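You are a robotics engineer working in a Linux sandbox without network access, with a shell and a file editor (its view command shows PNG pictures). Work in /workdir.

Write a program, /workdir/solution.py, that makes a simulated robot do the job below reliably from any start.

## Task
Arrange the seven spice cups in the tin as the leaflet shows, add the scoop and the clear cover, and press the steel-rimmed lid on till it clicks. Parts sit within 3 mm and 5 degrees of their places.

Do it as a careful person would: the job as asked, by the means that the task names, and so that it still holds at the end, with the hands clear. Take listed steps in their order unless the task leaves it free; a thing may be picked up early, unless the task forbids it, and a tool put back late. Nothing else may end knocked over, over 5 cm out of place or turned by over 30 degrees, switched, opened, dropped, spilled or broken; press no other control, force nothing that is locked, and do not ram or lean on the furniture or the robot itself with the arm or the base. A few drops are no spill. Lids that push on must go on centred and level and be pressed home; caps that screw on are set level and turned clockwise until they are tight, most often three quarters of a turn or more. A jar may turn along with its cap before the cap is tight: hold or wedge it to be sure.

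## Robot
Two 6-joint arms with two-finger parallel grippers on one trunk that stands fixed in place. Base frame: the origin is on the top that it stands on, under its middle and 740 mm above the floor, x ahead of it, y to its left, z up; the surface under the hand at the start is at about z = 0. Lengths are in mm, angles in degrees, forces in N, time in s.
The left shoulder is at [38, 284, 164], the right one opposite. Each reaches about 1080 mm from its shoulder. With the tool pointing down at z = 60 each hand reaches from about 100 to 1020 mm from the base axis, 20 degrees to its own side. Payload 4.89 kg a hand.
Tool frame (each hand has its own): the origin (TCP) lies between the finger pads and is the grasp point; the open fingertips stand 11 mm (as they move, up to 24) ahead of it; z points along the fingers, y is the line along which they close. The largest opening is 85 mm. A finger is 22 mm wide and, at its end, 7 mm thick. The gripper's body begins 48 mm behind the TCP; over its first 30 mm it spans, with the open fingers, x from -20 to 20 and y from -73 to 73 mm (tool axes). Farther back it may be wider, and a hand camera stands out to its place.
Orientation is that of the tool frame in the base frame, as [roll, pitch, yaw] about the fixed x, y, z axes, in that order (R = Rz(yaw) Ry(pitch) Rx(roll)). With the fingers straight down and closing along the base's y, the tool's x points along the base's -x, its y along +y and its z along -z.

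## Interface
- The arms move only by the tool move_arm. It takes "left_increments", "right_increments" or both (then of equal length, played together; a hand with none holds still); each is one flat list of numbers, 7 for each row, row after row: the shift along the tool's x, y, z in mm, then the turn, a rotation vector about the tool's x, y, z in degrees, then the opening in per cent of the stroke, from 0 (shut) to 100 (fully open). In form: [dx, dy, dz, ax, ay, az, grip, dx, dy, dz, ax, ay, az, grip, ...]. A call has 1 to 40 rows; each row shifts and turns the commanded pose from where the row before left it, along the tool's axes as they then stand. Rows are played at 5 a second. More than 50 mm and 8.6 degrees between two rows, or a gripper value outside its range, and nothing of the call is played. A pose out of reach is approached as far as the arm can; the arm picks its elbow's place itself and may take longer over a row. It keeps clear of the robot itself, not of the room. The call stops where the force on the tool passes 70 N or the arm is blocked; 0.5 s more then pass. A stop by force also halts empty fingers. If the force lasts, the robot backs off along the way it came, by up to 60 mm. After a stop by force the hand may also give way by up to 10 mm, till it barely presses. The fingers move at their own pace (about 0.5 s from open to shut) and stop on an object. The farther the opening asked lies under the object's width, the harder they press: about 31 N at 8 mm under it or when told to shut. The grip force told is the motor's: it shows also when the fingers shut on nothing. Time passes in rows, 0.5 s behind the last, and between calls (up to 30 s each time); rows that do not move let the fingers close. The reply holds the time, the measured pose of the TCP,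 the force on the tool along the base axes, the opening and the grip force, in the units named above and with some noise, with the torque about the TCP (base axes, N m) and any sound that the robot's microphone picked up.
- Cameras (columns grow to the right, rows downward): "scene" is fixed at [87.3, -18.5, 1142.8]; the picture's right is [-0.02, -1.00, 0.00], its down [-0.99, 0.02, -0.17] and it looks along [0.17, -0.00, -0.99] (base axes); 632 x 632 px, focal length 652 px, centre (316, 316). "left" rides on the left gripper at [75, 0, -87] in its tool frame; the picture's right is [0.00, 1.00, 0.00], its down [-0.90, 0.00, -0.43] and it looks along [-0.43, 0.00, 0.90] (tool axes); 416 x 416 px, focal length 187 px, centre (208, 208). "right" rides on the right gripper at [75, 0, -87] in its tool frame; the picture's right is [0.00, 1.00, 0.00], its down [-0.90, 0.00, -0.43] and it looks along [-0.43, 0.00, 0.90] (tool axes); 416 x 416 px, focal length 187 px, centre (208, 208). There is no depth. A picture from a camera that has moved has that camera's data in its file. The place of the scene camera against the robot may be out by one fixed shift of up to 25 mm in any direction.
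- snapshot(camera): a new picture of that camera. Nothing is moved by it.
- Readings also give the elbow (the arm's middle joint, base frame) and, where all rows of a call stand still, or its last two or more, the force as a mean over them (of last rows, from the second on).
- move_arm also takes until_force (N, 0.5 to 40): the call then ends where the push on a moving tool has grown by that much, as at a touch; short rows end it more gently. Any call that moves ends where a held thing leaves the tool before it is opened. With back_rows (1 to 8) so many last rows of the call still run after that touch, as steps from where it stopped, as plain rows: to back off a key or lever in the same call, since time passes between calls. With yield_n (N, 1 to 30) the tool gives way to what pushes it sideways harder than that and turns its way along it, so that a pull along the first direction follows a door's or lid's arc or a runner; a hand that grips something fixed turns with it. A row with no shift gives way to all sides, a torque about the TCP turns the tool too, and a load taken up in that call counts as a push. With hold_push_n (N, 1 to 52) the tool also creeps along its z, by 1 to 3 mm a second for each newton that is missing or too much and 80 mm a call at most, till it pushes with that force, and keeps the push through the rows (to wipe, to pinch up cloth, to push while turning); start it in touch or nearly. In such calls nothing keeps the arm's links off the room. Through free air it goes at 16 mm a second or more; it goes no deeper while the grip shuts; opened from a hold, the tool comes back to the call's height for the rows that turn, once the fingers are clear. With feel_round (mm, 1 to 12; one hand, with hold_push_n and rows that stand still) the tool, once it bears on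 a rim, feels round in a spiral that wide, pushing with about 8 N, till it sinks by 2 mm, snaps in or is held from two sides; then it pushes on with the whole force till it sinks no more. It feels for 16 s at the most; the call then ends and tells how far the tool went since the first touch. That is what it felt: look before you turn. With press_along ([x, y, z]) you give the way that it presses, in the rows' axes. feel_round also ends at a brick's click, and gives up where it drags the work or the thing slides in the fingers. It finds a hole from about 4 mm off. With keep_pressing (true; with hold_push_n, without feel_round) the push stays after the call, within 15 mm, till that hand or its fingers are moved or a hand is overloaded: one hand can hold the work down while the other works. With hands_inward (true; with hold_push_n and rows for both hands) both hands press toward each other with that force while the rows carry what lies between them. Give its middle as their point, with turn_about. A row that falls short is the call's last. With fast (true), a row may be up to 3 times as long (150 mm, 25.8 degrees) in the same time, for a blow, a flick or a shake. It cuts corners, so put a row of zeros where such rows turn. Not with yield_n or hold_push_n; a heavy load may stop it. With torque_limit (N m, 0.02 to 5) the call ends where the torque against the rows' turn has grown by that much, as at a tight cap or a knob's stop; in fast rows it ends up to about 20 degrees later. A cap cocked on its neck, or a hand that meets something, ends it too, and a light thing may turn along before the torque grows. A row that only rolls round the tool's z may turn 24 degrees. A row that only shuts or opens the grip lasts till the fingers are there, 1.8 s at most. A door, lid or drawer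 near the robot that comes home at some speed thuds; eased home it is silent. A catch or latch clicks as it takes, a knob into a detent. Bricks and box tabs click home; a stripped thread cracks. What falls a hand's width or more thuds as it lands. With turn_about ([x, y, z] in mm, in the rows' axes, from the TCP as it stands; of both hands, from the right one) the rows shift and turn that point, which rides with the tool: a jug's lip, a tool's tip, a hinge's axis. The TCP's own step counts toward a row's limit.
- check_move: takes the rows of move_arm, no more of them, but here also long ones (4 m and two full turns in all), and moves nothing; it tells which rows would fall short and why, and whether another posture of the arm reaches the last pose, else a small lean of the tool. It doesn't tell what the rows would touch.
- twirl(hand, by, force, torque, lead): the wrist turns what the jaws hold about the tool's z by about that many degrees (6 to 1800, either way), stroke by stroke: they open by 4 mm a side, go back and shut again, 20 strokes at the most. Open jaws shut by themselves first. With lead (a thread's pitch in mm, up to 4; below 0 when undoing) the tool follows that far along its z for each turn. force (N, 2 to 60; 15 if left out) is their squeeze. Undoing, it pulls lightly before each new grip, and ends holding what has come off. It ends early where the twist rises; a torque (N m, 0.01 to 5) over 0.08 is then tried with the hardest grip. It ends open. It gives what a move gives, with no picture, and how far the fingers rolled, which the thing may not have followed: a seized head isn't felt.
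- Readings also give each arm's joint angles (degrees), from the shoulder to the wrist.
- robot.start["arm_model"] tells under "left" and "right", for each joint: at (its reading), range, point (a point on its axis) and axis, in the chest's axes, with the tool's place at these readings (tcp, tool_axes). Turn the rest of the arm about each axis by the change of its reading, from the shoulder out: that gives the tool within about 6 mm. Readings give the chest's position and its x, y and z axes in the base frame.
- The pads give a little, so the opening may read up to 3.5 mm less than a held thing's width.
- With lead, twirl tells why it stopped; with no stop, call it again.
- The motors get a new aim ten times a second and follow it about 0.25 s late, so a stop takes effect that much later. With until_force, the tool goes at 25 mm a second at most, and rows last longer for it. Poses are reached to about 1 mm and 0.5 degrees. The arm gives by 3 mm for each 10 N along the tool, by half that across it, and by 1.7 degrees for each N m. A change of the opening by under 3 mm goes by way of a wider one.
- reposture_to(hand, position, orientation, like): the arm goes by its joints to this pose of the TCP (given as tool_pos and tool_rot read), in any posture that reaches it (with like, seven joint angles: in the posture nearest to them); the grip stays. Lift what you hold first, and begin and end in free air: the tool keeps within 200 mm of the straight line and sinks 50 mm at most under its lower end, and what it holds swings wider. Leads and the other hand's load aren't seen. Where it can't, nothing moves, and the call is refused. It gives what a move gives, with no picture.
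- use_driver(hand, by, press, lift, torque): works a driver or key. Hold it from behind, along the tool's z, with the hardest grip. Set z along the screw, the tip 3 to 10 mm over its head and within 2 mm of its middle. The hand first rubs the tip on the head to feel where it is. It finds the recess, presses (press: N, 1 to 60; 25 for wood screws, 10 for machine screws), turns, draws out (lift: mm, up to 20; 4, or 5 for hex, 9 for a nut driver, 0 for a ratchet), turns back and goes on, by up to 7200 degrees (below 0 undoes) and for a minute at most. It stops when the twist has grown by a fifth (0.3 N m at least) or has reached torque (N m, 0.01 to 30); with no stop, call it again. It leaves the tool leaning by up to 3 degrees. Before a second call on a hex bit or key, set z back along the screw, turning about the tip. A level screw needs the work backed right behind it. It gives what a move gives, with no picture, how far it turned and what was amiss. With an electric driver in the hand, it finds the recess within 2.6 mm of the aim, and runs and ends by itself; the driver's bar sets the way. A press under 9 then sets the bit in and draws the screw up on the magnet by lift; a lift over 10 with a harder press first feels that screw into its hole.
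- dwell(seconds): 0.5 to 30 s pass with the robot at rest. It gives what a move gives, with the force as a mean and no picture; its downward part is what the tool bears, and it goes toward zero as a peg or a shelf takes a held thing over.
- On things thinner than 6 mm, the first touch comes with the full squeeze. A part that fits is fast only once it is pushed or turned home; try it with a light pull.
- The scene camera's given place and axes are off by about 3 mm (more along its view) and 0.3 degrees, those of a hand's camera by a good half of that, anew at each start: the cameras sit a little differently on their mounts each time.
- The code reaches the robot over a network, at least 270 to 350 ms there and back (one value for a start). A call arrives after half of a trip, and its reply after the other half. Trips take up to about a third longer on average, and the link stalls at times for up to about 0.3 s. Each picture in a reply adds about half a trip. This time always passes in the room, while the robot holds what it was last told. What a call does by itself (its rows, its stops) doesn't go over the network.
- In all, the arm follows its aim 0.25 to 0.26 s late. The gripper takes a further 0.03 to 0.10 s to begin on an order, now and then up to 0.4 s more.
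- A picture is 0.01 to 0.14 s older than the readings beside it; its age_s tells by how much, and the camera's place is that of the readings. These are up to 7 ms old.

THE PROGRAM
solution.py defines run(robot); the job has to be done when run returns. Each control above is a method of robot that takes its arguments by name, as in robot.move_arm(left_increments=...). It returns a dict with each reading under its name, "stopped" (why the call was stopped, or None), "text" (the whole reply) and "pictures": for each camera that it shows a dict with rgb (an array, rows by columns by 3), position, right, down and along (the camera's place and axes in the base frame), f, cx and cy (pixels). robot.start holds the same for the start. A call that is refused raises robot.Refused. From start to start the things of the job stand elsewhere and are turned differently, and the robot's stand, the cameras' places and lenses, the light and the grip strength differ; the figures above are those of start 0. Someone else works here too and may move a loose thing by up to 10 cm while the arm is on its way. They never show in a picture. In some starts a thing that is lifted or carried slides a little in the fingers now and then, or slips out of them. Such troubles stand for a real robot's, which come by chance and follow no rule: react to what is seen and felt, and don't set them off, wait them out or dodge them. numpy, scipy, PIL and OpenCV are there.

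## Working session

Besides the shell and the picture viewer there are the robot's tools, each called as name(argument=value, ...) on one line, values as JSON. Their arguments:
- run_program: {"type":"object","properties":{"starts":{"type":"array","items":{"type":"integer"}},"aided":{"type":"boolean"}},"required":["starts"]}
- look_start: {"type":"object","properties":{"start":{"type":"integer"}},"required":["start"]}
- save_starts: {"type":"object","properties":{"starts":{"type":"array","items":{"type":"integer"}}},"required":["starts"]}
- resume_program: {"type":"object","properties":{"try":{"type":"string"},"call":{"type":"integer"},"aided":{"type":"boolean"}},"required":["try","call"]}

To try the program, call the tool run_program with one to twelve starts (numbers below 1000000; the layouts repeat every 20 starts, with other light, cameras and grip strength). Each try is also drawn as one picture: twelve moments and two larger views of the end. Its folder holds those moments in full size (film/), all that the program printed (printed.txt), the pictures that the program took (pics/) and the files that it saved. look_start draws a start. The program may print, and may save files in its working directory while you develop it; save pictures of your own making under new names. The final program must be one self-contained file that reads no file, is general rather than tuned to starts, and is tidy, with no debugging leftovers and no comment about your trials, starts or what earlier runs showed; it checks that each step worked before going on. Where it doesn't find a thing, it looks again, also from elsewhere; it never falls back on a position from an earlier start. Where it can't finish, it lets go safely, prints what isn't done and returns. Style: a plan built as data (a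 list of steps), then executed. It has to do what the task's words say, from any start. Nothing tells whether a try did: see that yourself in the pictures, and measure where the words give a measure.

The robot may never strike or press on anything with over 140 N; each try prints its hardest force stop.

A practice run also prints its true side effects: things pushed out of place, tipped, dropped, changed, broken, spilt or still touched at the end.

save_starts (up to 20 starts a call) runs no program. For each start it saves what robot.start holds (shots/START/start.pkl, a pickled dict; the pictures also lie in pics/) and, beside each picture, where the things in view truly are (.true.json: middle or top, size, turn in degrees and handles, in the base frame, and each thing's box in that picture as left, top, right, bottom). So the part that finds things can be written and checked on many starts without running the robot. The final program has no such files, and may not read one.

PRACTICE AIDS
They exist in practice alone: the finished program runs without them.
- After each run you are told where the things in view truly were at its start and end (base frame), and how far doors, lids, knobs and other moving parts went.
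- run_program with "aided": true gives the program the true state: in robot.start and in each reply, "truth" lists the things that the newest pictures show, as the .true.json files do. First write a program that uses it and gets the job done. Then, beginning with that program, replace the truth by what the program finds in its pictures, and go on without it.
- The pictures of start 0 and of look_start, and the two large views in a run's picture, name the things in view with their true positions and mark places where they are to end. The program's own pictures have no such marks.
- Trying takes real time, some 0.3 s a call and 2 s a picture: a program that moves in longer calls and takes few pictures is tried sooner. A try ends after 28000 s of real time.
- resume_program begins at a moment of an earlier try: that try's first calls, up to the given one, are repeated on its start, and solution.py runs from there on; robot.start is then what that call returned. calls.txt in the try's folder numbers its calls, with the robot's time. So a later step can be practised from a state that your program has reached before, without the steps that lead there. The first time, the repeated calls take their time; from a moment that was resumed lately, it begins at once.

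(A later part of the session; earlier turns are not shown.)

```bash
cd /workdir/dev; cat src/a_head.py src/b_parts.py src/c_vision.py
```

```text
"""Fills the round spice tin as its leaflet shows, and closes it.

The hand cameras find the parts by their round rims and tell the spices apart by colour. Each step of PLAN
looks for its part, grips it, sets it down by touch and checks the result; a step that fails is tried again.
Lengths are in mm, angles in degrees, forces in N. Directions are measured from the base's x toward its y.
"""
from collections import Counter
from typing import Callable, NamedTuple

import cv2
import numpy as np
from scipy import ndimage
from scipy.optimize import least_squares, linear_sum_assignment
from scipy.signal import fftconvolve
from scipy.spatial.transform import Rotation


class Setback(Exception):
    """Something did not go as planned; the step may be tried again."""


def wrap(angle):
    return (angle + 180.0) % 360.0 - 180.0


def unit(angle):
    return np.stack([np.cos(np.radians(angle)), np.sin(np.radians(angle))], axis=-1)


def normed(v):
    return v / np.linalg.norm(v, axis=-1, keepdims=True)


def bearing(v):
    return float(np.degrees(np.arctan2(v[1], v[0])))


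def at(xy, z):
    return np.array([xy[0], xy[1], z], float)


def apart(a, b):
    return float(np.hypot(a[0] - b[0], a[1] - b[1]))


# ---------------------------------------------------------------- the parts
# A cue scores, along each spoke of a polar cut-out (axis 0 runs outward), how much a spot looks like a rim.

def whiteness_rise(lab, rgb):
    return ndimage.gaussian_filter1d(rgb.min(axis=2), 2.5, axis=0, order=1)


def whiteness_fall(lab, rgb):
    return -whiteness_rise(lab, rgb)


def colour_rise(lab, rgb):
    return ndimage.gaussian_filter1d(np.hypot(lab[..., 1], lab[..., 2]), 3.0, axis=0, order=1)


def bright_line(lab, rgb):
    ridge = -ndimage.gaussian_filter1d(rgb.min(axis=2), 3.75, axis=0, order=2)
    contrast = np.linalg.norm(ndimage.gaussian_filter1d(lab, 1.25, axis=0, order=1), axis=2)
    return np.sign(ridge) * np.sqrt(np.abs(ridge)) * ndimage.gaussian_filter1d(np.sqrt(contrast), 5.0, axis=0)


def any_line(lab, rgb):
    return np.abs(bright_line(lab, rgb))


class Rim(NamedTuple):
    radius: float
    height: float
    cue: Callable


class Shape(NamedTuple):
    rims: tuple         # its circles, with their heights over its foot
    height: float
    reach: float        # radius of the room that it takes
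    match: float        # least outline score that counts as a sighting
    perches: tuple      # heights at which its foot can come to rest in or on the tin
    bottom: float = 0.0     # of a hollow part: the height of what is seen inside


TIN = Shape((Rim(92.1, 71.0, colour_rise),), 72.0, 93.0, 0.45, ())
CUP = Shape((Rim(28.0, 40.6, any_line),), 42.0, 29.0, 0.40, (46.0,), 24.0)
SCOOP = Shape((Rim(10.35, 15.6, bright_line),), 16.0, 35.0, 0.50, (28.0, 46.0), 1.5)
COVER = Shape((Rim(88.3, 3.2, whiteness_fall), Rim(81.9, 3.2, whiteness_rise)), 21.0, 88.0, 0.55, (46.0, 72.0))
LID = Shape((Rim(96.2, 14.2, colour_rise), Rim(69.9, 15.8, whiteness_rise)), 38.0, 97.0, 0.45, (61.0, 72.0))

# Each spice from dim to bright light, as log(L + 16), a / (L + 16), b / (L + 16) of its Lab colour.
SPICES = {
    "salt": ((4.40, -0.01, 0.00), (4.70, -0.01, 0.00)),
    "sesame": ((4.30, 0.01, 0.29), (4.58, 0.00, 0.28)),
    "cumin": ((3.86, 0.11, 0.24), (4.14, 0.11, 0.25)),
    "fennel": ((4.15, -0.22, 0.37), (4.42, -0.21, 0.37)),
    "chilli": ((3.94, 0.65, 0.38), (4.20, 0.65, 0.39)),
    "mustard seed": ((3.65, 0.01, 0.00), (3.92, 0.01, 0.00)),
    "turmeric": ((4.35, 0.11, 0.68), (4.58, 0.04, 0.65), (4.69, -0.13, 0.51)),
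}
SPICE_SPREAD = np.array([0.15, 0.04, 0.05])
SHAPES = {"tin": TIN, **dict.fromkeys(SPICES, CUP), "scoop": SCOOP, "cover": COVER, "lid": LID}

HANDLE_SPAN, HANDLE_WIDTH = (13.0, 34.0), 7.0   # of the scoop, from the middle of its bowl
GROUND = 2.0                                    # between the table's top and a tray's floor
UP = np.array([0.0, 0.0, 1.0])


class Place(NamedTuple):
    foot: np.ndarray        # the middle of a part's underside; of the scoop, of its bowl
    heading: float = 0.0    # the direction of the scoop's handle
    up: np.ndarray = UP     # its axis

    @property
    def tilt(self):
        return np.degrees(np.arccos(min(1.0, self.up[2])))

    def above(self, height):
        return self.foot + height * self.up


# ---------------------------------------------------------------- the plan

class Grip(NamedTuple):
    out: float          # from the part's axis to the pinch, along the heading at which it is taken
    under: float        # from the part's top down to the pinch
    past: float         # from the pinch on to the fingertips
    opening: float      # on the way to the part
    width: float        # when it is held
    release: float
    turns: tuple        # yaws of the hand against that heading
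    leans: tuple = (0.0,)           # of the hand against the part's axis
    slant: float = 0.0              # the lean of the hand that suits it best
    seating: tuple = (-7.0, 5.0)    # the lowest and the highest that it is let go at, from its place


WALL = Grip(out=26.4, under=7.0, past=7.0, opening=15.0, width=5.0, release=8.4, turns=(90.0, -90.0), seating=(-7.0, 11.0))
WALL_TOP = WALL._replace(under=5.0)
BODY = Grip(out=0.0, under=18.0, past=14.0, opening=69.0, width=58.5, release=69.0, turns=(180.0,),
            leans=(0.0, -15.0, -30.0, -45.0, -60.0, -75.0, -90.0))
# A cup on its side in the tin leaves room only for a pinch between its bottom and the top of its rim.
ENDS = Grip(out=0.0, under=10.0, past=7.0, opening=57.0, width=42.0, release=54.0, turns=(90.0,))
# Only one corner of each finger dips into the salt cup with the scoop, so that they have room to open there.
HANDLE = Grip(out=24.5, under=1.0, past=0.0, opening=18.0, width=7.0, release=10.3, turns=(180.0,),
              leans=(-30.0,), slant=-30.0, seating=(0.5, 7.0))
BOWL = Grip(out=0.0, under=5.0, past=5.0, opening=34.0, width=21.0, release=30.0, turns=(0.0, 180.0))
BOWL_TOP = BOWL._replace(out=10.0, under=1.5, past=2.0, opening=26.0)
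BOWL_FOOT = BOWL._replace(under=15.0, past=7.0, turns=(180.0,), leans=(-60.0, -75.0, -90.0))
COVER_KNOB = Grip(out=0.0, under=6.5, past=6.5, opening=40.0, width=19.5, release=35.0, turns=(0.0,),
                  leans=(0.0, 8.0, -8.0, 15.0, -15.0))
LID_KNOB = COVER_KNOB._replace(under=7.5, opening=48.0, width=27.5, release=45.0)
ANY_WAY = tuple(range(0, 360, 30))


class Step(NamedTuple):
    part: str
    direction: float    # of its place, from the middle of the tin
    distance: float
    floor: float        # the height of its foot there
    grip: Grip
    headings: tuple     # at which it may go in; a cup's leave the outer finger a gap between the other cups
    presses: tuple = ()


PLAN = [
    Step("salt", 0.0, 0.0, 4.0, WALL, ANY_WAY),
    Step("sesame", -150.0, 60.0, 4.0, WALL, (110.0,)),
    Step("cumin", 150.0, 60.0, 4.0, WALL, (50.0,)),
    Step("fennel", 90.0, 60.0, 4.0, WALL, (-10.0,)),
    Step("chilli", 30.0, 60.0, 4.0, WALL, (-70.0,)),
    Step("mustard seed", -30.0, 60.0, 4.0, WALL, (-130.0,)),
    Step("turmeric", -90.0, 60.0, 4.0, WALL_TOP, (-13.5, -166.5)),
    Step("scoop", 90.0, 12.0, 28.0, HANDLE, (-90.0,)),
    Step("cover", 0.0, 0.0, 46.0, COVER_KNOB, ANY_WAY),
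    Step("lid", 0.0, 0.0, 61.0, LID_KNOB, ANY_WAY, presses=(12.0, 17.0, 22.0, 28.0, 35.0)),
]
STEPS = {step.part: step for step in PLAN}


# ---------------------------------------------------------------- seeing

SPOKES = 120


class View:
    """One picture of a hand camera, with the fingers masked out."""

    def __init__(self, picture, opening, mount):
        self.picture = picture
        self.rgb = picture["rgb"].astype(np.float32) / 255.0
        self.lab = cv2.cvtColor(self.rgb, cv2.COLOR_RGB2Lab)
        self.f, self.centre = picture["f"], np.array([picture["cx"], picture["cy"]]) - 0.5
        rows, cols = np.indices(self.rgb.shape[:2])
        across, down = np.abs(cols - self.centre[0]) / self.f, (rows - self.centre[1]) / self.f
        fingers = (down > 0.055) & (across < 0.067 + 0.0046 * opening + 0.35 * down)
        links = (down > 0.285) & (across < -0.12 + 0.0064 * opening + 1.5 * down)
        self.clear = np.pad(~(fingers | links)[2:-2, 2:-2], 2).astype(np.float32)
        grey = self.rgb[(down > 0.78) & (across < 0.27)].mean(axis=0)      # the gripper's body shows the colour cast
        self.balance = (grey.mean() / grey) ** 0.75
        self.remount(mount)

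    def remount(self, mount):
        """Corrects the camera's given place by a shift and a turn in its own axes."""
        axes = np.array([self.picture[name] for name in ("right", "down", "along")])
        self.origin = self.picture["position"] + mount[:3] @ axes
        self.axes = Rotation.from_rotvec(mount[3:], degrees=True).as_matrix() @ axes

    def pixels(self, points):
        local = (points - self.origin) @ self.axes.T
        return local[..., :2] / np.maximum(local[..., 2:], 1.0) * self.f + self.centre

    def sample(self, image, points):
        where = np.clip(self.pixels(points), -9.0, 9999.0).astype(np.float32)
        return cv2.remap(image, where, None, cv2.INTER_LINEAR)

    def shows(self, points):
        return self.sample(self.clear, points) > 0.99

    def edge_field(self, blur):
        """The directions of the picture's edges as doubled angles (cosine, sine), and where it is clear."""
        gy, gx = np.gradient(self.lab, axis=(0, 1))
        xx, yy, xy = (cv2.GaussianBlur(g.sum(axis=2), (0, 0), 0.7) for g in (gx * gx, gy * gy, gx * gy))
        edges = np.dstack([xx - yy, 2.0 * xy]) * (self.clear / (xx + yy + 9.0))[..., None]
        return np.dstack([cv2.GaussianBlur(edges, (0, 0), blur), self.clear])

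    def trace(self, place, rim, span):
        """Pixels on a rim, sought within span of where it is expected, and their weights."""
        radii = rim.radius + np.arange(-span - 2.0, span + 2.1, 0.2)
        points = polar_grid(place, rim.height, radii, SPOKES)
        lab, rgb = (ndimage.gaussian_filter1d(self.sample(image, points), 0.7, axis=1, mode="wrap")
                    for image in (self.lab, self.rgb))
        points, response = points[10:-10], rim.cue(lab, rgb)[10:-10]
        best, strength = response.argmax(axis=0), response.max(axis=0)
        good = self.shows(points).all(axis=0) & (best > 0) & (best < len(response) - 1) & (strength > 0)
        if not good.any():
            return np.zeros((0, 2)), np.zeros(0)
        weights = np.minimum(1.0, strength[good] / np.median(strength[good]))
        return self.pixels(points[best, np.arange(SPOKES)][good]), weights

    def misses(self, pixels, place, rim):
        """How far outside the rim the rays of these pixels pass."""
        rays = np.column_stack([(pixels - self.centre) / self.f, np.ones(len(pixels))]) @ self.axes
        to_middle = place.above(rim.height) - self.origin
        return np.linalg.norm(rays * (to_middle @ place.up / (rays @ place.up))[:, None] - to_middle, axis=1) - rim.radius


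def polar_grid(place, height, radii, spokes):
    """Points on circles round a part's axis."""
    across = normed(np.cross([0.0, 1.0, 0.0], place.up))
    directions = unit(np.arange(spokes) * 360.0 / spokes) @ np.array([across, np.cross(place.up, across)])
    return place.above(height) + np.asarray(radii)[:, None, None] * directions


class EdgeMap:
    """The directions of the edges that some views show on one level plane, as doubled complex angles."""

    def __init__(self, views, centre, half, z, pitch):
        half = np.broadcast_to(half, 2)
        x, y = np.meshgrid(*(centre[k] + np.arange(-half[k], half[k], pitch) for k in (0, 1)), indexing="ij")
        self.points, self.pitch = np.dstack([x, y, np.full_like(x, z)]), pitch
        self.edges, self.weight = np.zeros(x.shape, complex), np.zeros(x.shape)
        for view in views:
            gx, gy = np.gradient(view.sample(view.lab, self.points), axis=(0, 1))
            xx, yy, xy = (cv2.GaussianBlur(g.sum(axis=2), (0, 0), 0.8) for g in (gx * gx, gy * gy, gx * gy))
            rays = self.points - view.origin
            weight = view.shows(self.points) * (rays[..., 2] / np.linalg.norm(rays, axis=2)) ** 4
            self.edges += weight * (xx - yy + 2j * xy) / (xx + yy + (1.7 * pitch) ** 2)
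            self.weight += weight

    def circles(self, shape, count):
        """The places where the rims of a shape match best, as (score, xy)."""
        normals = np.exp(2j * np.pi * np.arange(720) / 720)
        size = int(shape.rims[0].radius / self.pitch) + 2
        kernel, share = np.zeros((2 * size + 1,) * 2, complex), np.zeros((2 * size + 1,) * 2)
        for rim in shape.rims:
            cells = tuple(np.round(part * rim.radius / self.pitch).astype(int) + size for part in (normals.real, normals.imag))
            np.add.at(kernel, cells, np.conj(normals ** 2))
            np.add.at(share, cells, 1.0)
        scores = fftconvolve(self.edges, kernel, "same").real / (fftconvolve(self.weight, share, "same") + 0.15 * share.sum())
        found = []
        for _ in range(count):
            best = np.unravel_index(scores.argmax(), scores.shape)
            found.append((scores[best], self.points[best][:2]))
            scores[np.linalg.norm(self.points - self.points[best], axis=2) < shape.rims[0].radius] = -1.0
        return found

    def handle(self, bowl):
        """How well a scoop's handle matches at this bowl, and its direction."""
        angles = np.arange(0.0, 360.0, 0.5)
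        along, across = unit(angles)[:, None], unit(angles + 90.0)[:, None]
        scores = []
        for side in (-0.5, 0.5):
            edge = bowl[:2] + np.linspace(*HANDLE_SPAN, 30)[:, None] * along + side * HANDLE_WIDTH * across
            cells = np.moveaxis(edge - self.points[0, 0, :2], 2, 0) / self.pitch
            edges, weight = (ndimage.map_coordinates(m, cells, order=1).mean(axis=1) for m in (self.edges, self.weight))
            scores.append(-(edges * np.exp(-2j * np.radians(angles))).real / (weight + 0.15))
        scores = ndimage.gaussian_filter1d(np.mean(scores, axis=0) + np.min(scores, axis=0), 3.0, mode="wrap") / 2.0
        return scores.max(), angles[scores.argmax()]


def fit_rims(views, shape, start, askew=False):
    """Refines a part's place, if askew also its tilt and from farther off; tells what share of its rims fits."""
    def moved(shift):
        return Place(start.foot + shift[:3], start.heading, normed(start.up + at(shift[3:], 0.0)) if askew else start.up)

    def misses(shift):
        place = moved(shift)
        rims = [weights * view.misses(pixels, place, rim) for view, rim, pixels, weights in traces]
        return np.concatenate(rims + [shift * [0.005, 0.005, 0.02 if askew else 0.2, 0.5, 0.5]])

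    radius, shift, limits = shape.rims[0].radius, np.zeros(5), np.full(5, np.inf if askew else 9.0)
    for span in [*np.sqrt(radius) * np.array([1.5, 1.0, 0.7, 0.5])] * askew + [min(3.0, radius / 5.0), 2.0, 1.5]:
        traces = [(view, rim, *view.trace(moved(shift), rim, span)) for view in views for rim in shape.rims]
        solution = least_squares(misses, shift, bounds=(-limits, limits), loss="cauchy", f_scale=max(0.4, span / 7.0))
        shift = solution.x
    place = moved(shift)
    if shape is SCOOP:
        place = place._replace(heading=EdgeMap(views, place.foot, 40.0, place.above(shape.height)[2], 0.35).handle(place.foot)[1])
    return place, np.sum(np.abs(solution.fun[:-5]) < 0.6) / (SPOKES * len(traces))


def stands_level(views, shape, place):
    place, share = fit_rims(views, shape, place, askew=True)
    return share > 0.56 and np.radians(place.tilt) * shape.rims[0].radius < 2.3


def fit_mount(views, tin):
    """The camera's place on its hand, from views of the tin from all sides; also the least share of rim that fits."""
    rim, guess = TIN.rims[0], np.concatenate([np.zeros(6), tin.foot[:2]])

    def misses(guess):
        for view in views:
            view.remount(guess[:6])
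        return [weights * view.misses(pixels, Place(at(guess[6:], 0.0)), rim) for view, (pixels, weights) in zip(views, traces)]

    for view in views:
        view.remount(guess[:6])
    for span in (8.0, 5.0, 3.0, 2.0):
        traces = [view.trace(Place(at(guess[6:], 0.0)), rim, span) for view in views]
        guess = least_squares(lambda g: np.concatenate(misses(g) + [0.5 * g[:3], 4.0 * g[3:6]]), guess,
                              loss="cauchy", f_scale=0.5).x
        shares = [np.sum(np.abs(miss) < 0.6) / SPOKES for miss in misses(guess)]
    return guess[:6], min(shares)


def spice_misfits(views, place):
    """How unlike each spice, in spreads, the filling of a cup looks from the view most nearly over it."""
    points = polar_grid(place, CUP.height - 6.0, np.arange(2.0, 17.0, 2.0), 24)
    views = [view for view in views if view.shows(points).mean() > 0.5]
    if not views:
        return np.full(len(SPICES), 99.0)
    view = max(views, key=lambda view: normed(view.origin - place.foot) @ place.up)
    rgb = np.minimum(np.median(view.sample(view.rgb, points)[view.shows(points)], axis=0) * view.balance, 1.0)
    light, a, b = cv2.cvtColor(rgb[None, None], cv2.COLOR_RGB2Lab)[0, 0] + [16.0, 0.0, 0.0]
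    colour = np.array([np.log(light), a / light, b / light])
    return np.array([np.linalg.norm((colour - looks) / SPICE_SPREAD, axis=1).min() for looks in SPICES.values()])


def roughness(views, place):
    """How uneven the top of a cup looks, which tells its mouth from its polished bottom."""
    points, total, weight = polar_grid(place, CUP.height, np.arange(2.0, 24.0, 2.0), 24), 0.0, 1e-3
    for view in views:
        facing = max(0.0, normed(view.origin - place.above(CUP.height)) @ place.up) ** 4 * view.shows(points).all()
        total += facing * np.abs(np.diff(np.log(view.sample(view.lab, points)[..., 0] + 16.0))).mean()
        weight += facing
    return total / weight


def recognise(parts, views, centre, half, floors=(GROUND,), taken=()):
    """The places of some parts of one shape that stand level within half of a centre, where no cup has taken the spot."""
    shape, candidates = SHAPES[parts[0]], []
    for floor in floors:
        z = floor + shape.rims[0].height
        edges = EdgeMap(views, centre, np.add(half, shape.reach), z, max(0.7, (views[0].origin[2] - z) / 250.0))
        for score, xy in edges.circles(shape, {CUP: 14, SCOOP: 30}.get(shape, 1)):
            heading = 0.0
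            if shape is SCOOP:
                handle, heading = edges.handle(xy)
                score = 0.6 * score + 0.4 * handle
            if score >= shape.match and all(apart(xy, foot) > CUP.reach or abs(floor - foot[2]) > 12.0 for foot in taken):
                candidates.append((score, Place(at(xy, floor), heading)))
    merits = np.zeros((len(parts), len(candidates)))
    for k, (score, place) in enumerate(candidates):
        merits[:, k] = score
        if shape is CUP:
            misfits = dict(zip(SPICES, spice_misfits(views, place)))
            limit = min([6.0] + [misfits[spice] + 2.0 for spice in SPICES if spice not in parts])
            merits[:, k] = [(score - 0.05 * misfits[part]) * (misfits[part] < limit) for part in parts]
    return {parts[row]: fit_rims(views, shape, candidates[k][1])[0]
            for row, k in zip(*linear_sum_assignment(merits, maximize=True)) if merits[row, k] > 0.0}


def outline(shape, away, over, count):
    """A part's outline in pieces, for eyes at (away, 0, over) in its axes: middles, runs, and which are in sight."""
    cos, sin = unit((np.arange(count) + 0.5) * 360.0 / count).T
    radius, facing = shape.rims[0].radius, cos * away > shape.rims[0].radius
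    circles = [(rim.radius, rim.height, facing | (over > rim.height)) for rim in shape.rims]
    pieces = []
    if shape.bottom:
        share = (shape.height - shape.bottom) / np.maximum(over - shape.bottom, 1e-3)
        at_mouth = np.hypot((1.0 - share) * radius * cos + share * away, (1.0 - share) * radius * sin)
        circles += [(radius + 0.8, 0.0, facing | (over < 0.0)), (0.94 * radius, shape.bottom, (share < 1.0) & (at_mouth < radius))]
        for side in (-radius - 0.8, radius + 0.8):
            pieces.append(line((0.1 * radius, side, 0.0), (0.1 * radius, side, shape.height), away > radius, count // 4))
    for r, z, seen in circles:
        pieces.append((np.column_stack([r * cos, r * sin, np.full(count, z)]),
                       np.column_stack([-sin, cos, np.zeros(count)]) * 2.0 * np.pi * r / count, seen.T))
    return pieces


def line(start, end, seen, count):
    points = np.linspace(start, end, 2 * count + 1)
    return points[1::2], np.diff(points[::2], axis=0), np.repeat(seen, count, axis=1).T


def outline_scores(views, fields, shape, feet, frames, count):
    """How well a part's outline matches the edges in some views, for many feet and frames (axes in columns)."""
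    total, weight = 0.0, 1.9 * shape.rims[0].radius * len(views)
    for view, field in zip(views, fields):
        foot, own = ((feet - view.origin) @ view.axes.T).astype(np.float32), (view.axes @ frames).astype(np.float32)
        up = own[..., 2]
        over = -np.sum(foot * up, axis=1, keepdims=True)
        away = np.linalg.norm(foot + over * up, axis=1, keepdims=True)
        toward = -(foot + over * up) / away
        groups = [(np.dstack([toward, np.cross(up, toward), up]), outline(shape, away, over, count))]
        if shape is SCOOP:
            groups.append((own, [line(*[(end, side * HANDLE_WIDTH, shape.height - 1.0) for end in HANDLE_SPAN],
                                      away > 0.0, count // 3) for side in (-0.5, 0.5)]))
        for axes, pieces in groups:
            middles, runs, seen = (np.concatenate(part, dtype=np.float32).T for part in zip(*pieces))
            (x, y, z), (dx, dy, dz) = np.moveaxis(foot[..., None] + axes @ middles, 1, 0), np.moveaxis(axes @ runs, 1, 0)
            x, y = x / z, y / z
            dx, dy = dx - x * dz, dy - y * dz
            edges = cv2.remap(field, (np.dstack([x, y]) * view.f + view.centre).astype(np.float32), None, cv2.INTER_LINEAR)
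            length = np.hypot(dx, dy) + 1e-3
            total += np.sum(seen * (edges[..., 0] * (dy * dy - dx * dx) - edges[..., 1] * 2.0 * dx * dy) / length, axis=1)
            weight += np.sum(seen * edges[..., 2] * length, axis=1)
    return total / weight


def recognise_askew(shape, views, centre, half, taken, tin):
    """The place and tilt at which a part's outline matches best, and that match: random guesses, bred round the best."""
    random, radius = np.random.default_rng(len(views)), shape.rims[0].radius
    pivot = shape.height / 2.0 if shape.bottom else shape.rims[0].height
    count = int(200_000 + 30.0 * half ** 2 * (3.0 if shape is SCOOP else 1.0))
    middles = at(centre, 0.0) + random.uniform((-half, -half, 0.0), (half, half, 55.0 if shape is SCOOP else 100.0), (count, 3))
    angles = random.uniform((0.0, -0.1 if shape.bottom else 0.8, 0.0), (2.0 * np.pi, 1.0, 2.0 * np.pi), (count, 3))
    angles[:, 1] = np.arccos(angles[:, 1])
    frames = Rotation.from_euler("ZYZ", angles).as_matrix()
    for stage, spread in enumerate(min(1.0, radius / 18.0) * np.array([3.0, 2.4, 1.8, 1.2, 0.7, 0.4, 0.25])):
        turn = spread / np.clip(radius, 20.0, 70.0)
        if stage:
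            jitter = random.normal(size=(10 * len(middles), 6)) * (np.arange(10 * len(middles)) % 10 > 0)[:, None]
            middles = np.repeat(middles, 10, axis=0) + jitter[:, :3] * spread * [1.0, 1.0, 1.5]
            frames = Rotation.from_rotvec(jitter[:, 3:] * turn).as_matrix() @ np.repeat(frames, 10, axis=0)
        ups = frames[..., 2]
        lowest = middles[:, 2] - pivot * np.abs(ups[:, 2]) - radius * np.hypot(ups[:, 0], ups[:, 1])
        borne = np.linalg.norm((middles - tin)[:, :2], axis=1) < TIN.reach + radius
        free = (lowest > -4.0) & (lowest < np.where(borne, TIN.height + 4.0, 10.0))
        free &= borne | (middles[:, 0] < BACK + (10.0 if shape is CUP else 100.0))      # the leaflet shows cups too
        for foot in taken:
            free &= np.linalg.norm(middles - foot - CUP.height / 2.0 * UP, axis=1) > min(38.0, 1.4 * radius)
        middles, frames, ups = middles[free], frames[free], ups[free]
        fields = [view.edge_field(0.8 * spread) for view in views]
        pieces = (12 if stage < 2 else 24) * (1 if shape.bottom else 2)
        scores = np.concatenate([outline_scores(views, fields, shape, (middles[k:k + 4000] - pivot * ups[k:k + 4000]),
                                                frames[k:k + 4000], pieces) for k in range(0, len(middles), 4000)])
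        order = np.argsort(-scores)[:50_000]
        cells = np.round(np.column_stack([middles[order] / spread, ups[order] / turn]) / 2.5)
        order = order[np.sort(np.unique(cells, axis=0, return_index=True)[1])[:int(6000 * 0.55 ** stage)]]
        middles, frames, scores = middles[order], frames[order], scores[order]
    return Place(middles[0] - pivot * frames[0, :, 2], bearing(frames[0, :, 0]), frames[0, :, 2]), scores[0]
```

```bash
cd /workdir/dev; cat src/d_motion.py
```

```text
# ---------------------------------------------------------------- moving

STROKE = 85.0
TIP = 24.0              # from the TCP to the ends of nearly shut fingers
WRIST_OFFSET = 127.5    # of the wrist, sideways from the plane in which the arm bends
TRAVEL_Z = 150.0        # the empty hand passes over all parts at this height
BACK = 500.0            # the leaflet stands behind about this x


class Pose(NamedTuple):
    """The hand, fingers down. Its camera is on the side away from yaw, and lean tips the fingers toward yaw."""
    p: np.ndarray
    yaw: float
    lean: float = 0.0

    @property
    def rot(self):
        return Rotation.from_euler("xyz", [180.0, self.lean, 180.0 + self.yaw], degrees=True).as_matrix()

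    def shifted(self, xy=(0.0, 0.0), z=0.0):
        return self._replace(p=self.p + at(xy, z))

    def backed(self, distance):
        return self._replace(p=self.p - distance * self.rot[:, 2])

    def at_least(self, z):
        return self._replace(p=at(self.p, max(self.p[2], z)))


class Arm:
    """One arm. Rows add to the commanded pose, so that is tracked in aim and aim_rot."""

    def __init__(self, robot, side):
        self.robot, self.side, self.reply = robot, side, robot.start
        self.sign = 1.0 if side == "left" else -1.0
        self.base = np.add(robot.start["arm_model"][side]["point"][0][:2], robot.start["chest position"][:2])
        self.aim, self.aim_rot, self.opening = self.pos, self.rot, 0.0
        self.mount, self.calibrated, self.parked = np.zeros(6), False, False

    @property
    def pos(self):
        return np.array(self.reply[f"{self.side}_tool_pos"])

    @property
    def rot(self):
        return Rotation.from_euler("xyz", self.reply[f"{self.side}_tool_rot"], degrees=True).as_matrix()

    @property
    def width(self):
        return self.reply[f"{self.side}_width"]

    @property
    def pose(self):
        return Pose(self.aim, bearing(self.aim_rot[:, 1]) - 90.0, np.degrees(np.arcsin(-self.aim_rot[2, 0])))

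    def look(self):
        return View(self.robot.snapshot(camera=self.side)["pictures"][self.side], self.width, self.mount)

    def relaxed_yaw(self, p):
        """The hand's yaw at a point with the last joint in the middle of its range."""
        offset = np.degrees(np.arcsin(min(1.0, WRIST_OFFSET / apart(p, self.base))))
        return bearing(p[:2] - self.base) + self.sign * offset

    def pose_over(self, xy, z, twist):
        """A pose over a point, or as near to that as is easily reached."""
        p = at(self.base + np.clip(apart(xy, self.base), 270.0, 850.0) * unit(bearing(xy[:2] - self.base)), z)
        return Pose(p, self.relaxed_yaw(p) + twist)

    def strain(self, pose):
        """A cost for poses near the ends of the arm's ranges, near the leaflet, or with the forearm low over the table."""
        wrist, rot = pose.backed(250.0).p, pose.rot
        radius = apart(wrist, self.base)
        twist = abs(wrap(pose.yaw - self.relaxed_yaw(pose.p)))
        forearm_z = wrist[2] - 100.0 * np.sin(np.arctan2(rot[:2, 2] @ unit(self.relaxed_yaw(wrist)), -rot[2, 2]))
        excess = [300.0 - radius, 248.0 - radius, radius - 800.0, radius - 880.0, twist - 120.0, twist - 168.0,
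                  max(pose.p[0] + 100.0 * rot[0, 0], wrist[0]) - BACK, wrist[0] - max(pose.p[0], BACK + 30.0), 130.0 - forearm_z]
        return np.maximum(excess, 0.0) @ [2.0, 15.0, 3.0, 15.0, 1.0, 30.0, 3.0, 100.0, 100.0] + 0.05 * twist

    def swing(self, start, end, pieces=6):
        """Poses on an arc round the arm's base, along which the last joint stays in range, kept in front of the leaflet."""
        def polar(pose):
            twist = wrap(pose.yaw - self.relaxed_yaw(pose.p))
            return bearing(pose.p[:2] - self.base), apart(pose.p, self.base), pose.p[2], twist, pose.lean

        poses = []
        for angle, radius, z, twist, lean in np.linspace(polar(start), polar(end), pieces + 1):
            p = at(np.minimum(self.base + radius * unit(angle), (BACK, np.inf)), z)
            poses.append(Pose(p, self.relaxed_yaw(p) + twist, lean))
        return poses + [end]

    def route(self, end):
        up = self.pose.at_least(TRAVEL_Z)
        return [up, *self.swing(up, end.at_least(TRAVEL_Z)), end]

    def rows(self, poses, step, turn=8.0):
        rows, p, rot = [], self.aim, self.aim_rot
        for pose in poses:
            spin = Rotation.from_matrix(rot.T @ pose.rot).as_rotvec(degrees=True)
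            count = int(np.ceil(max(np.linalg.norm(pose.p - p) / step, np.linalg.norm(spin) / turn, 1e-6)))
            for _ in range(count):
                rows.append([*(rot.T @ (pose.p - p) / count), *(spin / count)])
                rot = rot @ Rotation.from_rotvec(spin / count, degrees=True).as_matrix()
            p = pose.p
        return rows

    def increments(self, rows):
        return {f"{self.side}_increments": [float(v) for row in rows for v in (*row, self.opening / STROKE * 100.0)]}

    def play(self, rows, **options):
        """Plays rows; tells whether they ran to their end."""
        for first in range(0, len(rows), 40):
            self.reply = self.robot.move_arm(**self.increments(rows[first:first + 40]), **options)
            if self.reply["stopped"]:
                return False
        return True

    def can_follow(self, poses):
        return "fall short" not in self.robot.check_move(**self.increments(self.rows(poses, 1000.0, 120.0)))["text"]

    def follow(self, poses, step=45.0):
        for stretch in (poses, poses[-1:], poses[-1:]):
            ran = self.play(self.rows(stretch, step))
            turned = np.degrees(Rotation.from_matrix(self.rot.T @ poses[-1].rot).magnitude())
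            if ran and np.linalg.norm(self.pos - poses[-1].p) < 3.5 and turned < 1.2:
                return self.arrived(poses[-1])
            setback = self.fell_short()
            if not ran:
                break
        raise setback

    def arrived(self, pose):
        """Takes a pose for the aim, trimmed by half of what the hand is off, so that errors do not add up."""
        self.aim, self.aim_rot = pose.p + 0.5 * (self.pos - pose.p), pose.rot

    def fell_short(self):
        """Takes the measured pose for the aim, and tells what stopped the hand."""
        self.aim, self.aim_rot = self.pos, self.rot
        return Setback((self.reply["stopped"] or f"the {self.side} hand did not get where it was sent").split(";")[0])

    def travel(self, pose):
        poses = self.route(pose)
        if not self.can_follow(poses):
            raise Setback(f"the {self.side} hand has no way to {np.round(pose.p)}")
        self.follow(poses)

    def feel(self, poses, force=4.0, step=3.0):
        """Creeps through poses; tells whether the hand touched something."""
        for pose in poses:
            start = self.aim
            ran = self.play(self.rows([pose], step), until_force=force)
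            if not ran and "force on the tool changed" in self.reply["stopped"]:
                way = normed(pose.p - start)
                self.aim = start + way * ((self.pos - start) @ way)
                return True
            if not ran or np.linalg.norm(self.pos - pose.p) > 4.5:
                raise self.fell_short()
            self.arrived(pose)
        return False

    def rise(self, z):
        """Straight up: slowly out from between things, then faster."""
        self.follow([self.pose.at_least(min(z, self.aim[2] + 20.0))], 4.0)
        self.follow([self.pose.at_least(z)], 12.0)

    def grip(self, opening):
        self.opening = opening
        self.play([[0.0] * 6] * 3)

    def press(self, force):
        """Pushes straight down; tells whether a click was heard."""
        self.play([[0.0] * 6] * 6, hold_push_n=force, press_along=[float(v) for v in -self.aim_rot[2]])
        return "snap" in str(self.reply.get("heard"))

    def sweep(self, stops):
        """Swings through stops given as (direction, distance, height) from the arm's base."""
        poses = [self.pose.at_least(TRAVEL_Z + 50.0)]
        for angle, radius, z in stops:
            poses += self.swing(poses[-1], self.pose_over(self.base + radius * unit(angle), z, 0.0))
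        self.follow(poses)

    def park(self):
        """Stands the arm upright, out of the other one's way."""
        if not self.parked:
            angle = bearing(self.aim[:2] - self.base)
            self.sweep([(angle, 450.0, 480.0), (angle, 300.0, 690.0), (-self.sign * 115.0, 300.0, 690.0)])
            self.parked = True

    def unpark(self):
        if self.parked:
            self.parked = False
            self.sweep([(-self.sign * 45.0, 300.0, 690.0), (-self.sign * 45.0, 450.0, 300.0)])
```

```bash
cd /workdir/dev; sed -n 1,330p src/e_job.py
```

```text
# ---------------------------------------------------------------- the job

TABLE_MIDDLE, TABLE_HALF = (330.0, 0.0), (300.0, 520.0)
SURVEY_Z = 260.0
SURVEYS = [     # x, y and yaw of the right hand; the second tour sees everything from elsewhere
    [(450, -330, 0), (470, -330, -150), (480, -80, 160), (480, 130, 180), (460, 330, 180), (380, 330, 50),
     (230, 330, 30), (180, 150, 20), (370, 80, 0), (230, -60, 0), (300, -240, 0)],
    [(400, -420, -90), (400, -200, -90), (400, 20, -90), (400, 230, -90), (400, 330, -100), (200, 300, -90),
     (200, 80, -90), (230, -130, -90)],
]
CALIBRATION = [(-120.0, 150.0), (-30.0, 115.0), (60.0, 150.0), (150.0, 115.0)]    # twist and height over the tin
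INSPECTION = [(-135.0, 150.0), (-45.0, 150.0), (45.0, 150.0), (135.0, 150.0)]
STATION_GAPS = (65.0, 25.0)     # of the fingertips over a part, where the hand looks at it on its way down
LOOK_ROUND = 130.0      # a part is sought this far round its last place
CARRY_FOOT = 88.0       # clears the tin even if the load slides in the fingers
STEEPEST = 65.0         # lean of the hand; a fallen part that is raised so far rights itself
CUP_SPACING = 59.5
NUDGE_REACH = 14.35     # from a cup's middle to the TCP, when the side of the shut fingers meets its wall
FINE, FAIR, ALLOWED = (1.6, 3.0), (2.3, 3.5), (3.0, 5.0)    # mm and degrees off a part's place
TRIES, SEARCHES = 20, 5     # of one step; of the whole table for one part


class Hold(NamedTuple):
    """One way to hold a part."""
    part: str
    grip: Grip
    turn: float
    lean: float

    @property
    def depth(self):
        return self.grip.under + self.grip.past

    @property
    def rise(self):
        """The height of the TCP over the foot of the upright part."""
        return self.pose(Place(np.zeros(3)), 0.0).p[2]

    @property
    def overhang(self):
        """How much of the part the camera has to see behind the TCP."""
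        if self.part != "scoop":
            return 12.0
        return self.grip.out + HANDLE_SPAN[0] if self.turn else HANDLE_SPAN[1] - self.grip.out

    def pose(self, place, heading):
        yaw = heading + self.turn
        if self.grip is ENDS:
            top = place.above(CUP.height / 2.0) + CUP.reach * UP - 20.0 * place.up[2] * at(place.up, 0.0)
            place = Place(top - CUP.height * UP)
        lean = self.lean - np.degrees(np.arctan2(place.up[:2] @ unit(yaw), place.up[2]))
        pinch = place.above(SHAPES[self.part].height - self.grip.under) + at(self.grip.out * unit(heading), 0.0)
        return Pose(pinch, yaw, max(lean, -STEEPEST)).backed(TIP - self.grip.past)

    def place(self, pose):
        heading, pinch = pose.yaw - self.turn, pose.backed(self.grip.past - TIP).p
        return Place(pinch - at(self.grip.out * unit(heading), SHAPES[self.part].height - self.grip.under), heading)


class Job:
    def __init__(self, robot):
        self.robot = robot
        self.arms = {side: Arm(robot, side) for side in ("left", "right")}
        self.arm, self.acquainted = self.arms["right"], False
        self.seen, self.lost = {}, set(SHAPES)      # the last place of each part; parts that are not there now
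        self.homes = {}                             # where the round parts were first taken from
        self.phase = 0.0                            # the turn of the arrangement in the tin
        self.measured = False                       # the tin and its contents, by this arm and since the last touch
        self.load = None                            # the hold in use and the pose at which it was taken
        self.closed = []                            # cover and lid, once they are on
        self.failed_picks = []
        self.tries, self.corrections, self.vain_searches = Counter(), Counter(), Counter()

    # ---- following the plan

    def execute(self):
        """Works at the first step that is not done, until all are or one has used up its tries."""
        while steps := self.remaining():
            step = steps[0]
            if self.tries[step.part] == TRIES or SEARCHES in self.vain_searches.values():
                return
            self.tries[step.part] += 1
            try:
                self.perform(step)
            except (Setback, self.robot.Refused) as trouble:
                print(f"{step.part}: {trouble}")
                self.recover()

    def remaining(self):
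        return [step for step in PLAN if not self.is_done(step)]

    def is_done(self, step):
        """A part that is hard to correct, or has been corrected already, is given more of the task's tolerance."""
        part = step.part
        if SHAPES[part] in (COVER, LID):
            return part in self.closed
        if self.closed:
            return True
        if part in self.lost or not self.in_tin(part) or self.is_astray(step):
            return False
        hard = part == "scoop" or part == "salt" and self.in_tin("scoop")
        return np.all(self.error(step) <= (FINE, FINE, FAIR, FAIR, ALLOWED)[min(4, self.corrections[part] + 2 * hard)])

    def is_astray(self, step):
        """Whether a part has fallen over, or lies in or on the tin so that it has to be taken away first."""
        part, shape = step.part, SHAPES[step.part]
        if part in self.lost or part in self.closed:
            return False
        if shape in (COVER, LID):
            return apart(self.seen[part].foot, self.seen["tin"].foot) < TIN.reach + shape.reach - 5.0
        place = self.seen[part]
        misplaced = abs(place.foot[2] - step.floor) > 6.0 or self.error(step)[0] > (45.0 if shape is CUP else 8.0)
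        return place.tilt > 0.0 or self.in_tin(part) and misplaced

    def goal(self, step):
        xy = self.seen["tin"].foot[:2] + step.distance * unit(self.phase + step.direction)
        return Place(at(xy, step.floor), self.phase + step.headings[0])

    def error(self, step):
        """How far a part is from its place, in mm and degrees."""
        place, goal = self.seen[step.part], self.goal(step)
        return np.array([apart(place.foot, goal.foot), abs(wrap(place.heading - goal.heading)) * (step.part == "scoop")])

    def in_tin(self, part):
        return part in self.seen and apart(self.seen[part].foot, self.seen["tin"].foot) < TIN.reach

    def perform(self, step):
        """Does the next thing that a step needs."""
        part = step.part
        if not self.acquainted:
            self.get_acquainted()
        for other in STEPS:
            if other in self.lost and (other == part or self.in_tin(other)):
                self.search(other)
        if strays := [other for other in PLAN if self.is_astray(other)]:
            self.set_aside(max(strays, key=lambda other: self.seen[other.part].foot[2]))
        elif "tin" in self.lost:
            self.search("tin")
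        elif not self.measured:
            self.inspect()
        elif part == "salt" and self.in_tin("scoop"):
            self.set_aside(STEPS["scoop"])
        elif SHAPES[part] is CUP and self.in_tin(part):
            self.nudge(step)
        else:
            self.bring(step)

    def bring(self, step):
        """Takes a part to its place in the tin and checks it there."""
        part = step.part
        choice = self.choose(part, [step.grip], self.goal(step), self.phase + np.array(step.headings), measure=True)
        if choice is None and part == "scoop":
            return self.set_aside(step)
        if choice is None:
            raise Setback("neither hand can bring it to the tin")
        hold, pick_heading, set_heading = choice
        self.corrections[part] += self.in_tin(part)
        self.pick(hold, pick_heading)
        target = hold.pose(self.clear_of_cups(step), set_heading)
        self.carry(hold, target)
        self.seat(hold, self.last_look(hold, target))
        clicked = any(self.arm.press(force) for force in step.presses)
        self.let_go()
        if step.presses and not clicked:
            raise Setback("no click was heard")
        if SHAPES[part] in (COVER, LID):
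            self.closed.append(part)
        else:
            self.inspect()

    def set_aside(self, step):
        """Puts a part down outside the tin, where one of about its size stood, and upright if it can be."""
        part, tilted, reach = step.part, self.seen[step.part].tilt > 0.0, SHAPES[step.part].reach
        if part == "scoop":
            grips = [BOWL, BOWL_FOOT] if tilted else [HANDLE, BOWL_TOP] if self.in_tin(part) else [BOWL]
        elif tilted and SHAPES[part] is CUP:
            grips = [BODY] if not self.in_tin(part) else [ENDS, BODY] if self.seen[part].tilt > 50.0 else [WALL, BODY]
        else:
            grips = [step.grip]
        headings = step.headings if part == "scoop" and not tilted else ANY_WAY

        def cost(goal):
            costs = [option[0] for arm in self.arms.values() for option in self.options(arm, part, grips, goal, headings)]
            return min(costs, default=np.inf) + 10.0 * max(0.0, reach + 45.0 + 40.0 * tilted - self.room(part, goal.foot))

        spots = [Place(foot) for name, foot in self.homes.items() if abs(SHAPES[name].reach - reach) < 10.0
                 and apart(foot, self.seen["tin"].foot) > TIN.reach
                 and all(apart(foot, other) > reach + CUP.reach - 5.0 for other in self.cups_besides(part))]
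        for goal in sorted(spots, key=cost):
            if choice := self.choose(part, grips, goal, headings):
                break
        else:
            raise Setback(f"neither hand can take the {part} to a free spot")
        hold, pick_heading, set_heading = choice
        self.pick(hold, pick_heading)
        self.carry(hold, hold.pose(goal, set_heading))
        self.arm.feel([hold.pose(goal, set_heading).shifted(z=z) for z in (30.0, -8.0)])
        self.let_go()
        if tilted:
            self.lost.add(part)

    def recover(self):
        """Puts back what the hand holds and takes the hand up."""
        self.measured = False
        for go_back in (True, False):
            try:
                if self.load:
                    self.put_back(go_back)
                self.arm.rise(TRAVEL_Z)
                return
            except Setback as trouble:
                print(f"while letting go: {trouble}")

    def put_back(self, go_back):
        hold, origin = self.load
        if go_back and self.holds(hold):
            self.carry(hold, origin)
        if self.holds(hold):
            self.arm.feel([self.arm.pose._replace(p=at(self.arm.aim, hold.rise - 6.0))])
        self.lost.add(hold.part)
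        self.let_go()

    # ---- choosing the arm and the hold

    def use(self, arm):
        for other in self.arms.values():
            if other is not arm:
                other.park()
        self.measured &= arm is self.arm
        self.arm = arm
        arm.unpark()

    def cost_over(self, arm, foot):
        return arm.strain(Pose(foot, arm.relaxed_yaw(foot))) + 40.0 * (arm is not self.arm)

    def room(self, part, xy):
        """The distance from a point to the nearest other part; inside the tin or a cup, to its wall."""
        gaps = {name: apart(xy, place.foot) - SHAPES[name].reach for name, place in self.seen.items() if name != part}
        return min(abs(gap) if SHAPES[name] in (TIN, CUP) else gap for name, gap in gaps.items())

    def cost_of(self, arm, hold, pose):
        """The arm's strain at a pose, its lean, and the lack of room for its fingers and, when it leans far, for its body."""
        fingers = [pose.p + pose.rot @ (x, side * (hold.grip.opening + 15.0), 0.0) for x in (-11.0, 11.0) for side in (-0.5, 0.5)]
        body = [pose.backed(distance).p for distance in (70.0, 140.0) if abs(pose.lean) > 35.0]
        tightness = (max(0.0, 35.0 - min(self.room(hold.part, p) for p in fingers))
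                     + sum(max(0.0, 70.0 - self.room(hold.part, p)) for p in body))
        return arm.strain(pose) + 12.0 * abs(pose.lean - hold.grip.slant) + 6.0 * tightness

    def options(self, arm, part, grips, goal, set_headings):
        """All ways for an arm to move a part, as (cost, hold, heading to take it at, heading to set it at), best first."""
        place, options = self.seen[part], []
        headings = [place.heading] if part == "scoop" and not place.tilt else bearing(place.up) + np.arange(0.0, 360.0, 10.0)
        for hold in (Hold(part, grip, turn, lean) for grip in grips for turn in grip.turns for lean in grip.leans):
            set_cost, set_heading = min((self.cost_of(arm, hold, hold.pose(goal, heading)), heading) for heading in set_headings)
            for heading in headings:
                pose = hold.pose(place, heading)
                failures = sum(failed == hold and abs(wrap(yaw - pose.yaw)) < 25.0 for failed, yaw in self.failed_picks)
                skew = abs(pose.rot[:, 0 if hold.grip is ENDS else 1] @ place.up)
                if failures < 3 and abs(pose.lean) < 40.0 and skew < 0.45:
                    cost = (set_cost + self.cost_of(arm, hold, pose) + 12.0 * abs(pose.lean - hold.grip.slant) + 1500.0 * skew
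                            + 100.0 * (failures + grips.index(hold.grip)) + 40.0 * (arm is not self.arm))
                    options.append((cost, hold, heading, set_heading))
        return sorted((option for option in options if option[0] < 3000.0), key=lambda option: option[0])

    def choose(self, part, grips, goal, set_headings, measure=False):
        """Readies the arm best placed to move a part, and gives the best way that it can do, if any."""
        ranked = [(options, arm) for arm in self.arms.values()
                  if (options := self.options(arm, part, grips, goal, set_headings))]
        for options, arm in sorted(ranked, key=lambda entry: entry[0][0][0]):
            self.use(arm)
            if measure and not self.measured:
                self.inspect()
            for _, hold, pick_heading, set_heading in options[:40]:
                grasp = hold.pose(self.seen[part], pick_heading)
                poses = self.station(hold, grasp, STATION_GAPS[0]), grasp, hold.pose(goal, set_heading)
                if all(arm.can_follow(arm.route(pose.shifted(z=-3.0))) for pose in poses):
                    return hold, pick_heading, set_heading
        return None

    # ---- finding and measuring

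    def tour(self, stations):
        self.use(self.arms["right"])
        return self.views_from([Pose(at((x, y), SURVEY_Z), yaw) for x, y, yaw in stations])

    def views_from(self, poses):
        views, self.arm.opening = [], 0.0
        for pose in poses:
            if self.arm.can_follow(self.arm.route(pose)):
                self.arm.follow(self.arm.route(pose))
                views.append(self.arm.look())
        return views

    def note(self, found):
        """Takes sightings in; what lies in the tin moves with it."""
        if "tin" in found and "tin" in self.seen:
            shift = at(found["tin"].foot - self.seen["tin"].foot, 0.0)
            for part in [part for part in self.seen if self.in_tin(part)]:
                self.seen[part] = self.seen[part]._replace(foot=self.seen[part].foot + shift)
        self.seen.update(found)
        self.lost -= set(found)

    def get_acquainted(self):
        """Looks over the table, finds the tin, calibrates the camera on it and then finds the rest."""
        views = []
        for stations in SURVEYS:
            views += self.tour(stations)
            self.note(recognise(["tin"], views, TABLE_MIDDLE, TABLE_HALF))
            if "tin" not in self.lost:
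                break
        else:
            raise Setback("the tin was not found")
        self.calibrate()
        for view in views:
            view.remount(self.arm.mount)
        for parts in (list(SPICES), ["scoop"], ["cover"], ["lid"]):
            self.note(recognise(parts, views, TABLE_MIDDLE, TABLE_HALF))
        self.acquainted = True

    def cups_besides(self, part):
        return [self.seen[spice].foot for spice in SPICES if part not in (spice, "tin") and spice not in self.lost]

    def spot(self, part, views, half=LOOK_ROUND):
        """Seeks a part round its last place; tells how far from there it is, which is endless if it is not seen."""
        foot = self.seen[part].foot
        near_tin = apart(foot, self.seen["tin"].foot) < TIN.reach + 30.0
        self.lost.add(part)
        found = recognise([part], views, foot, half, (GROUND, *SHAPES[part].perches * near_tin), self.cups_besides(part))
        self.note(found)
        return apart(foot, found[part].foot) if found else np.inf
```

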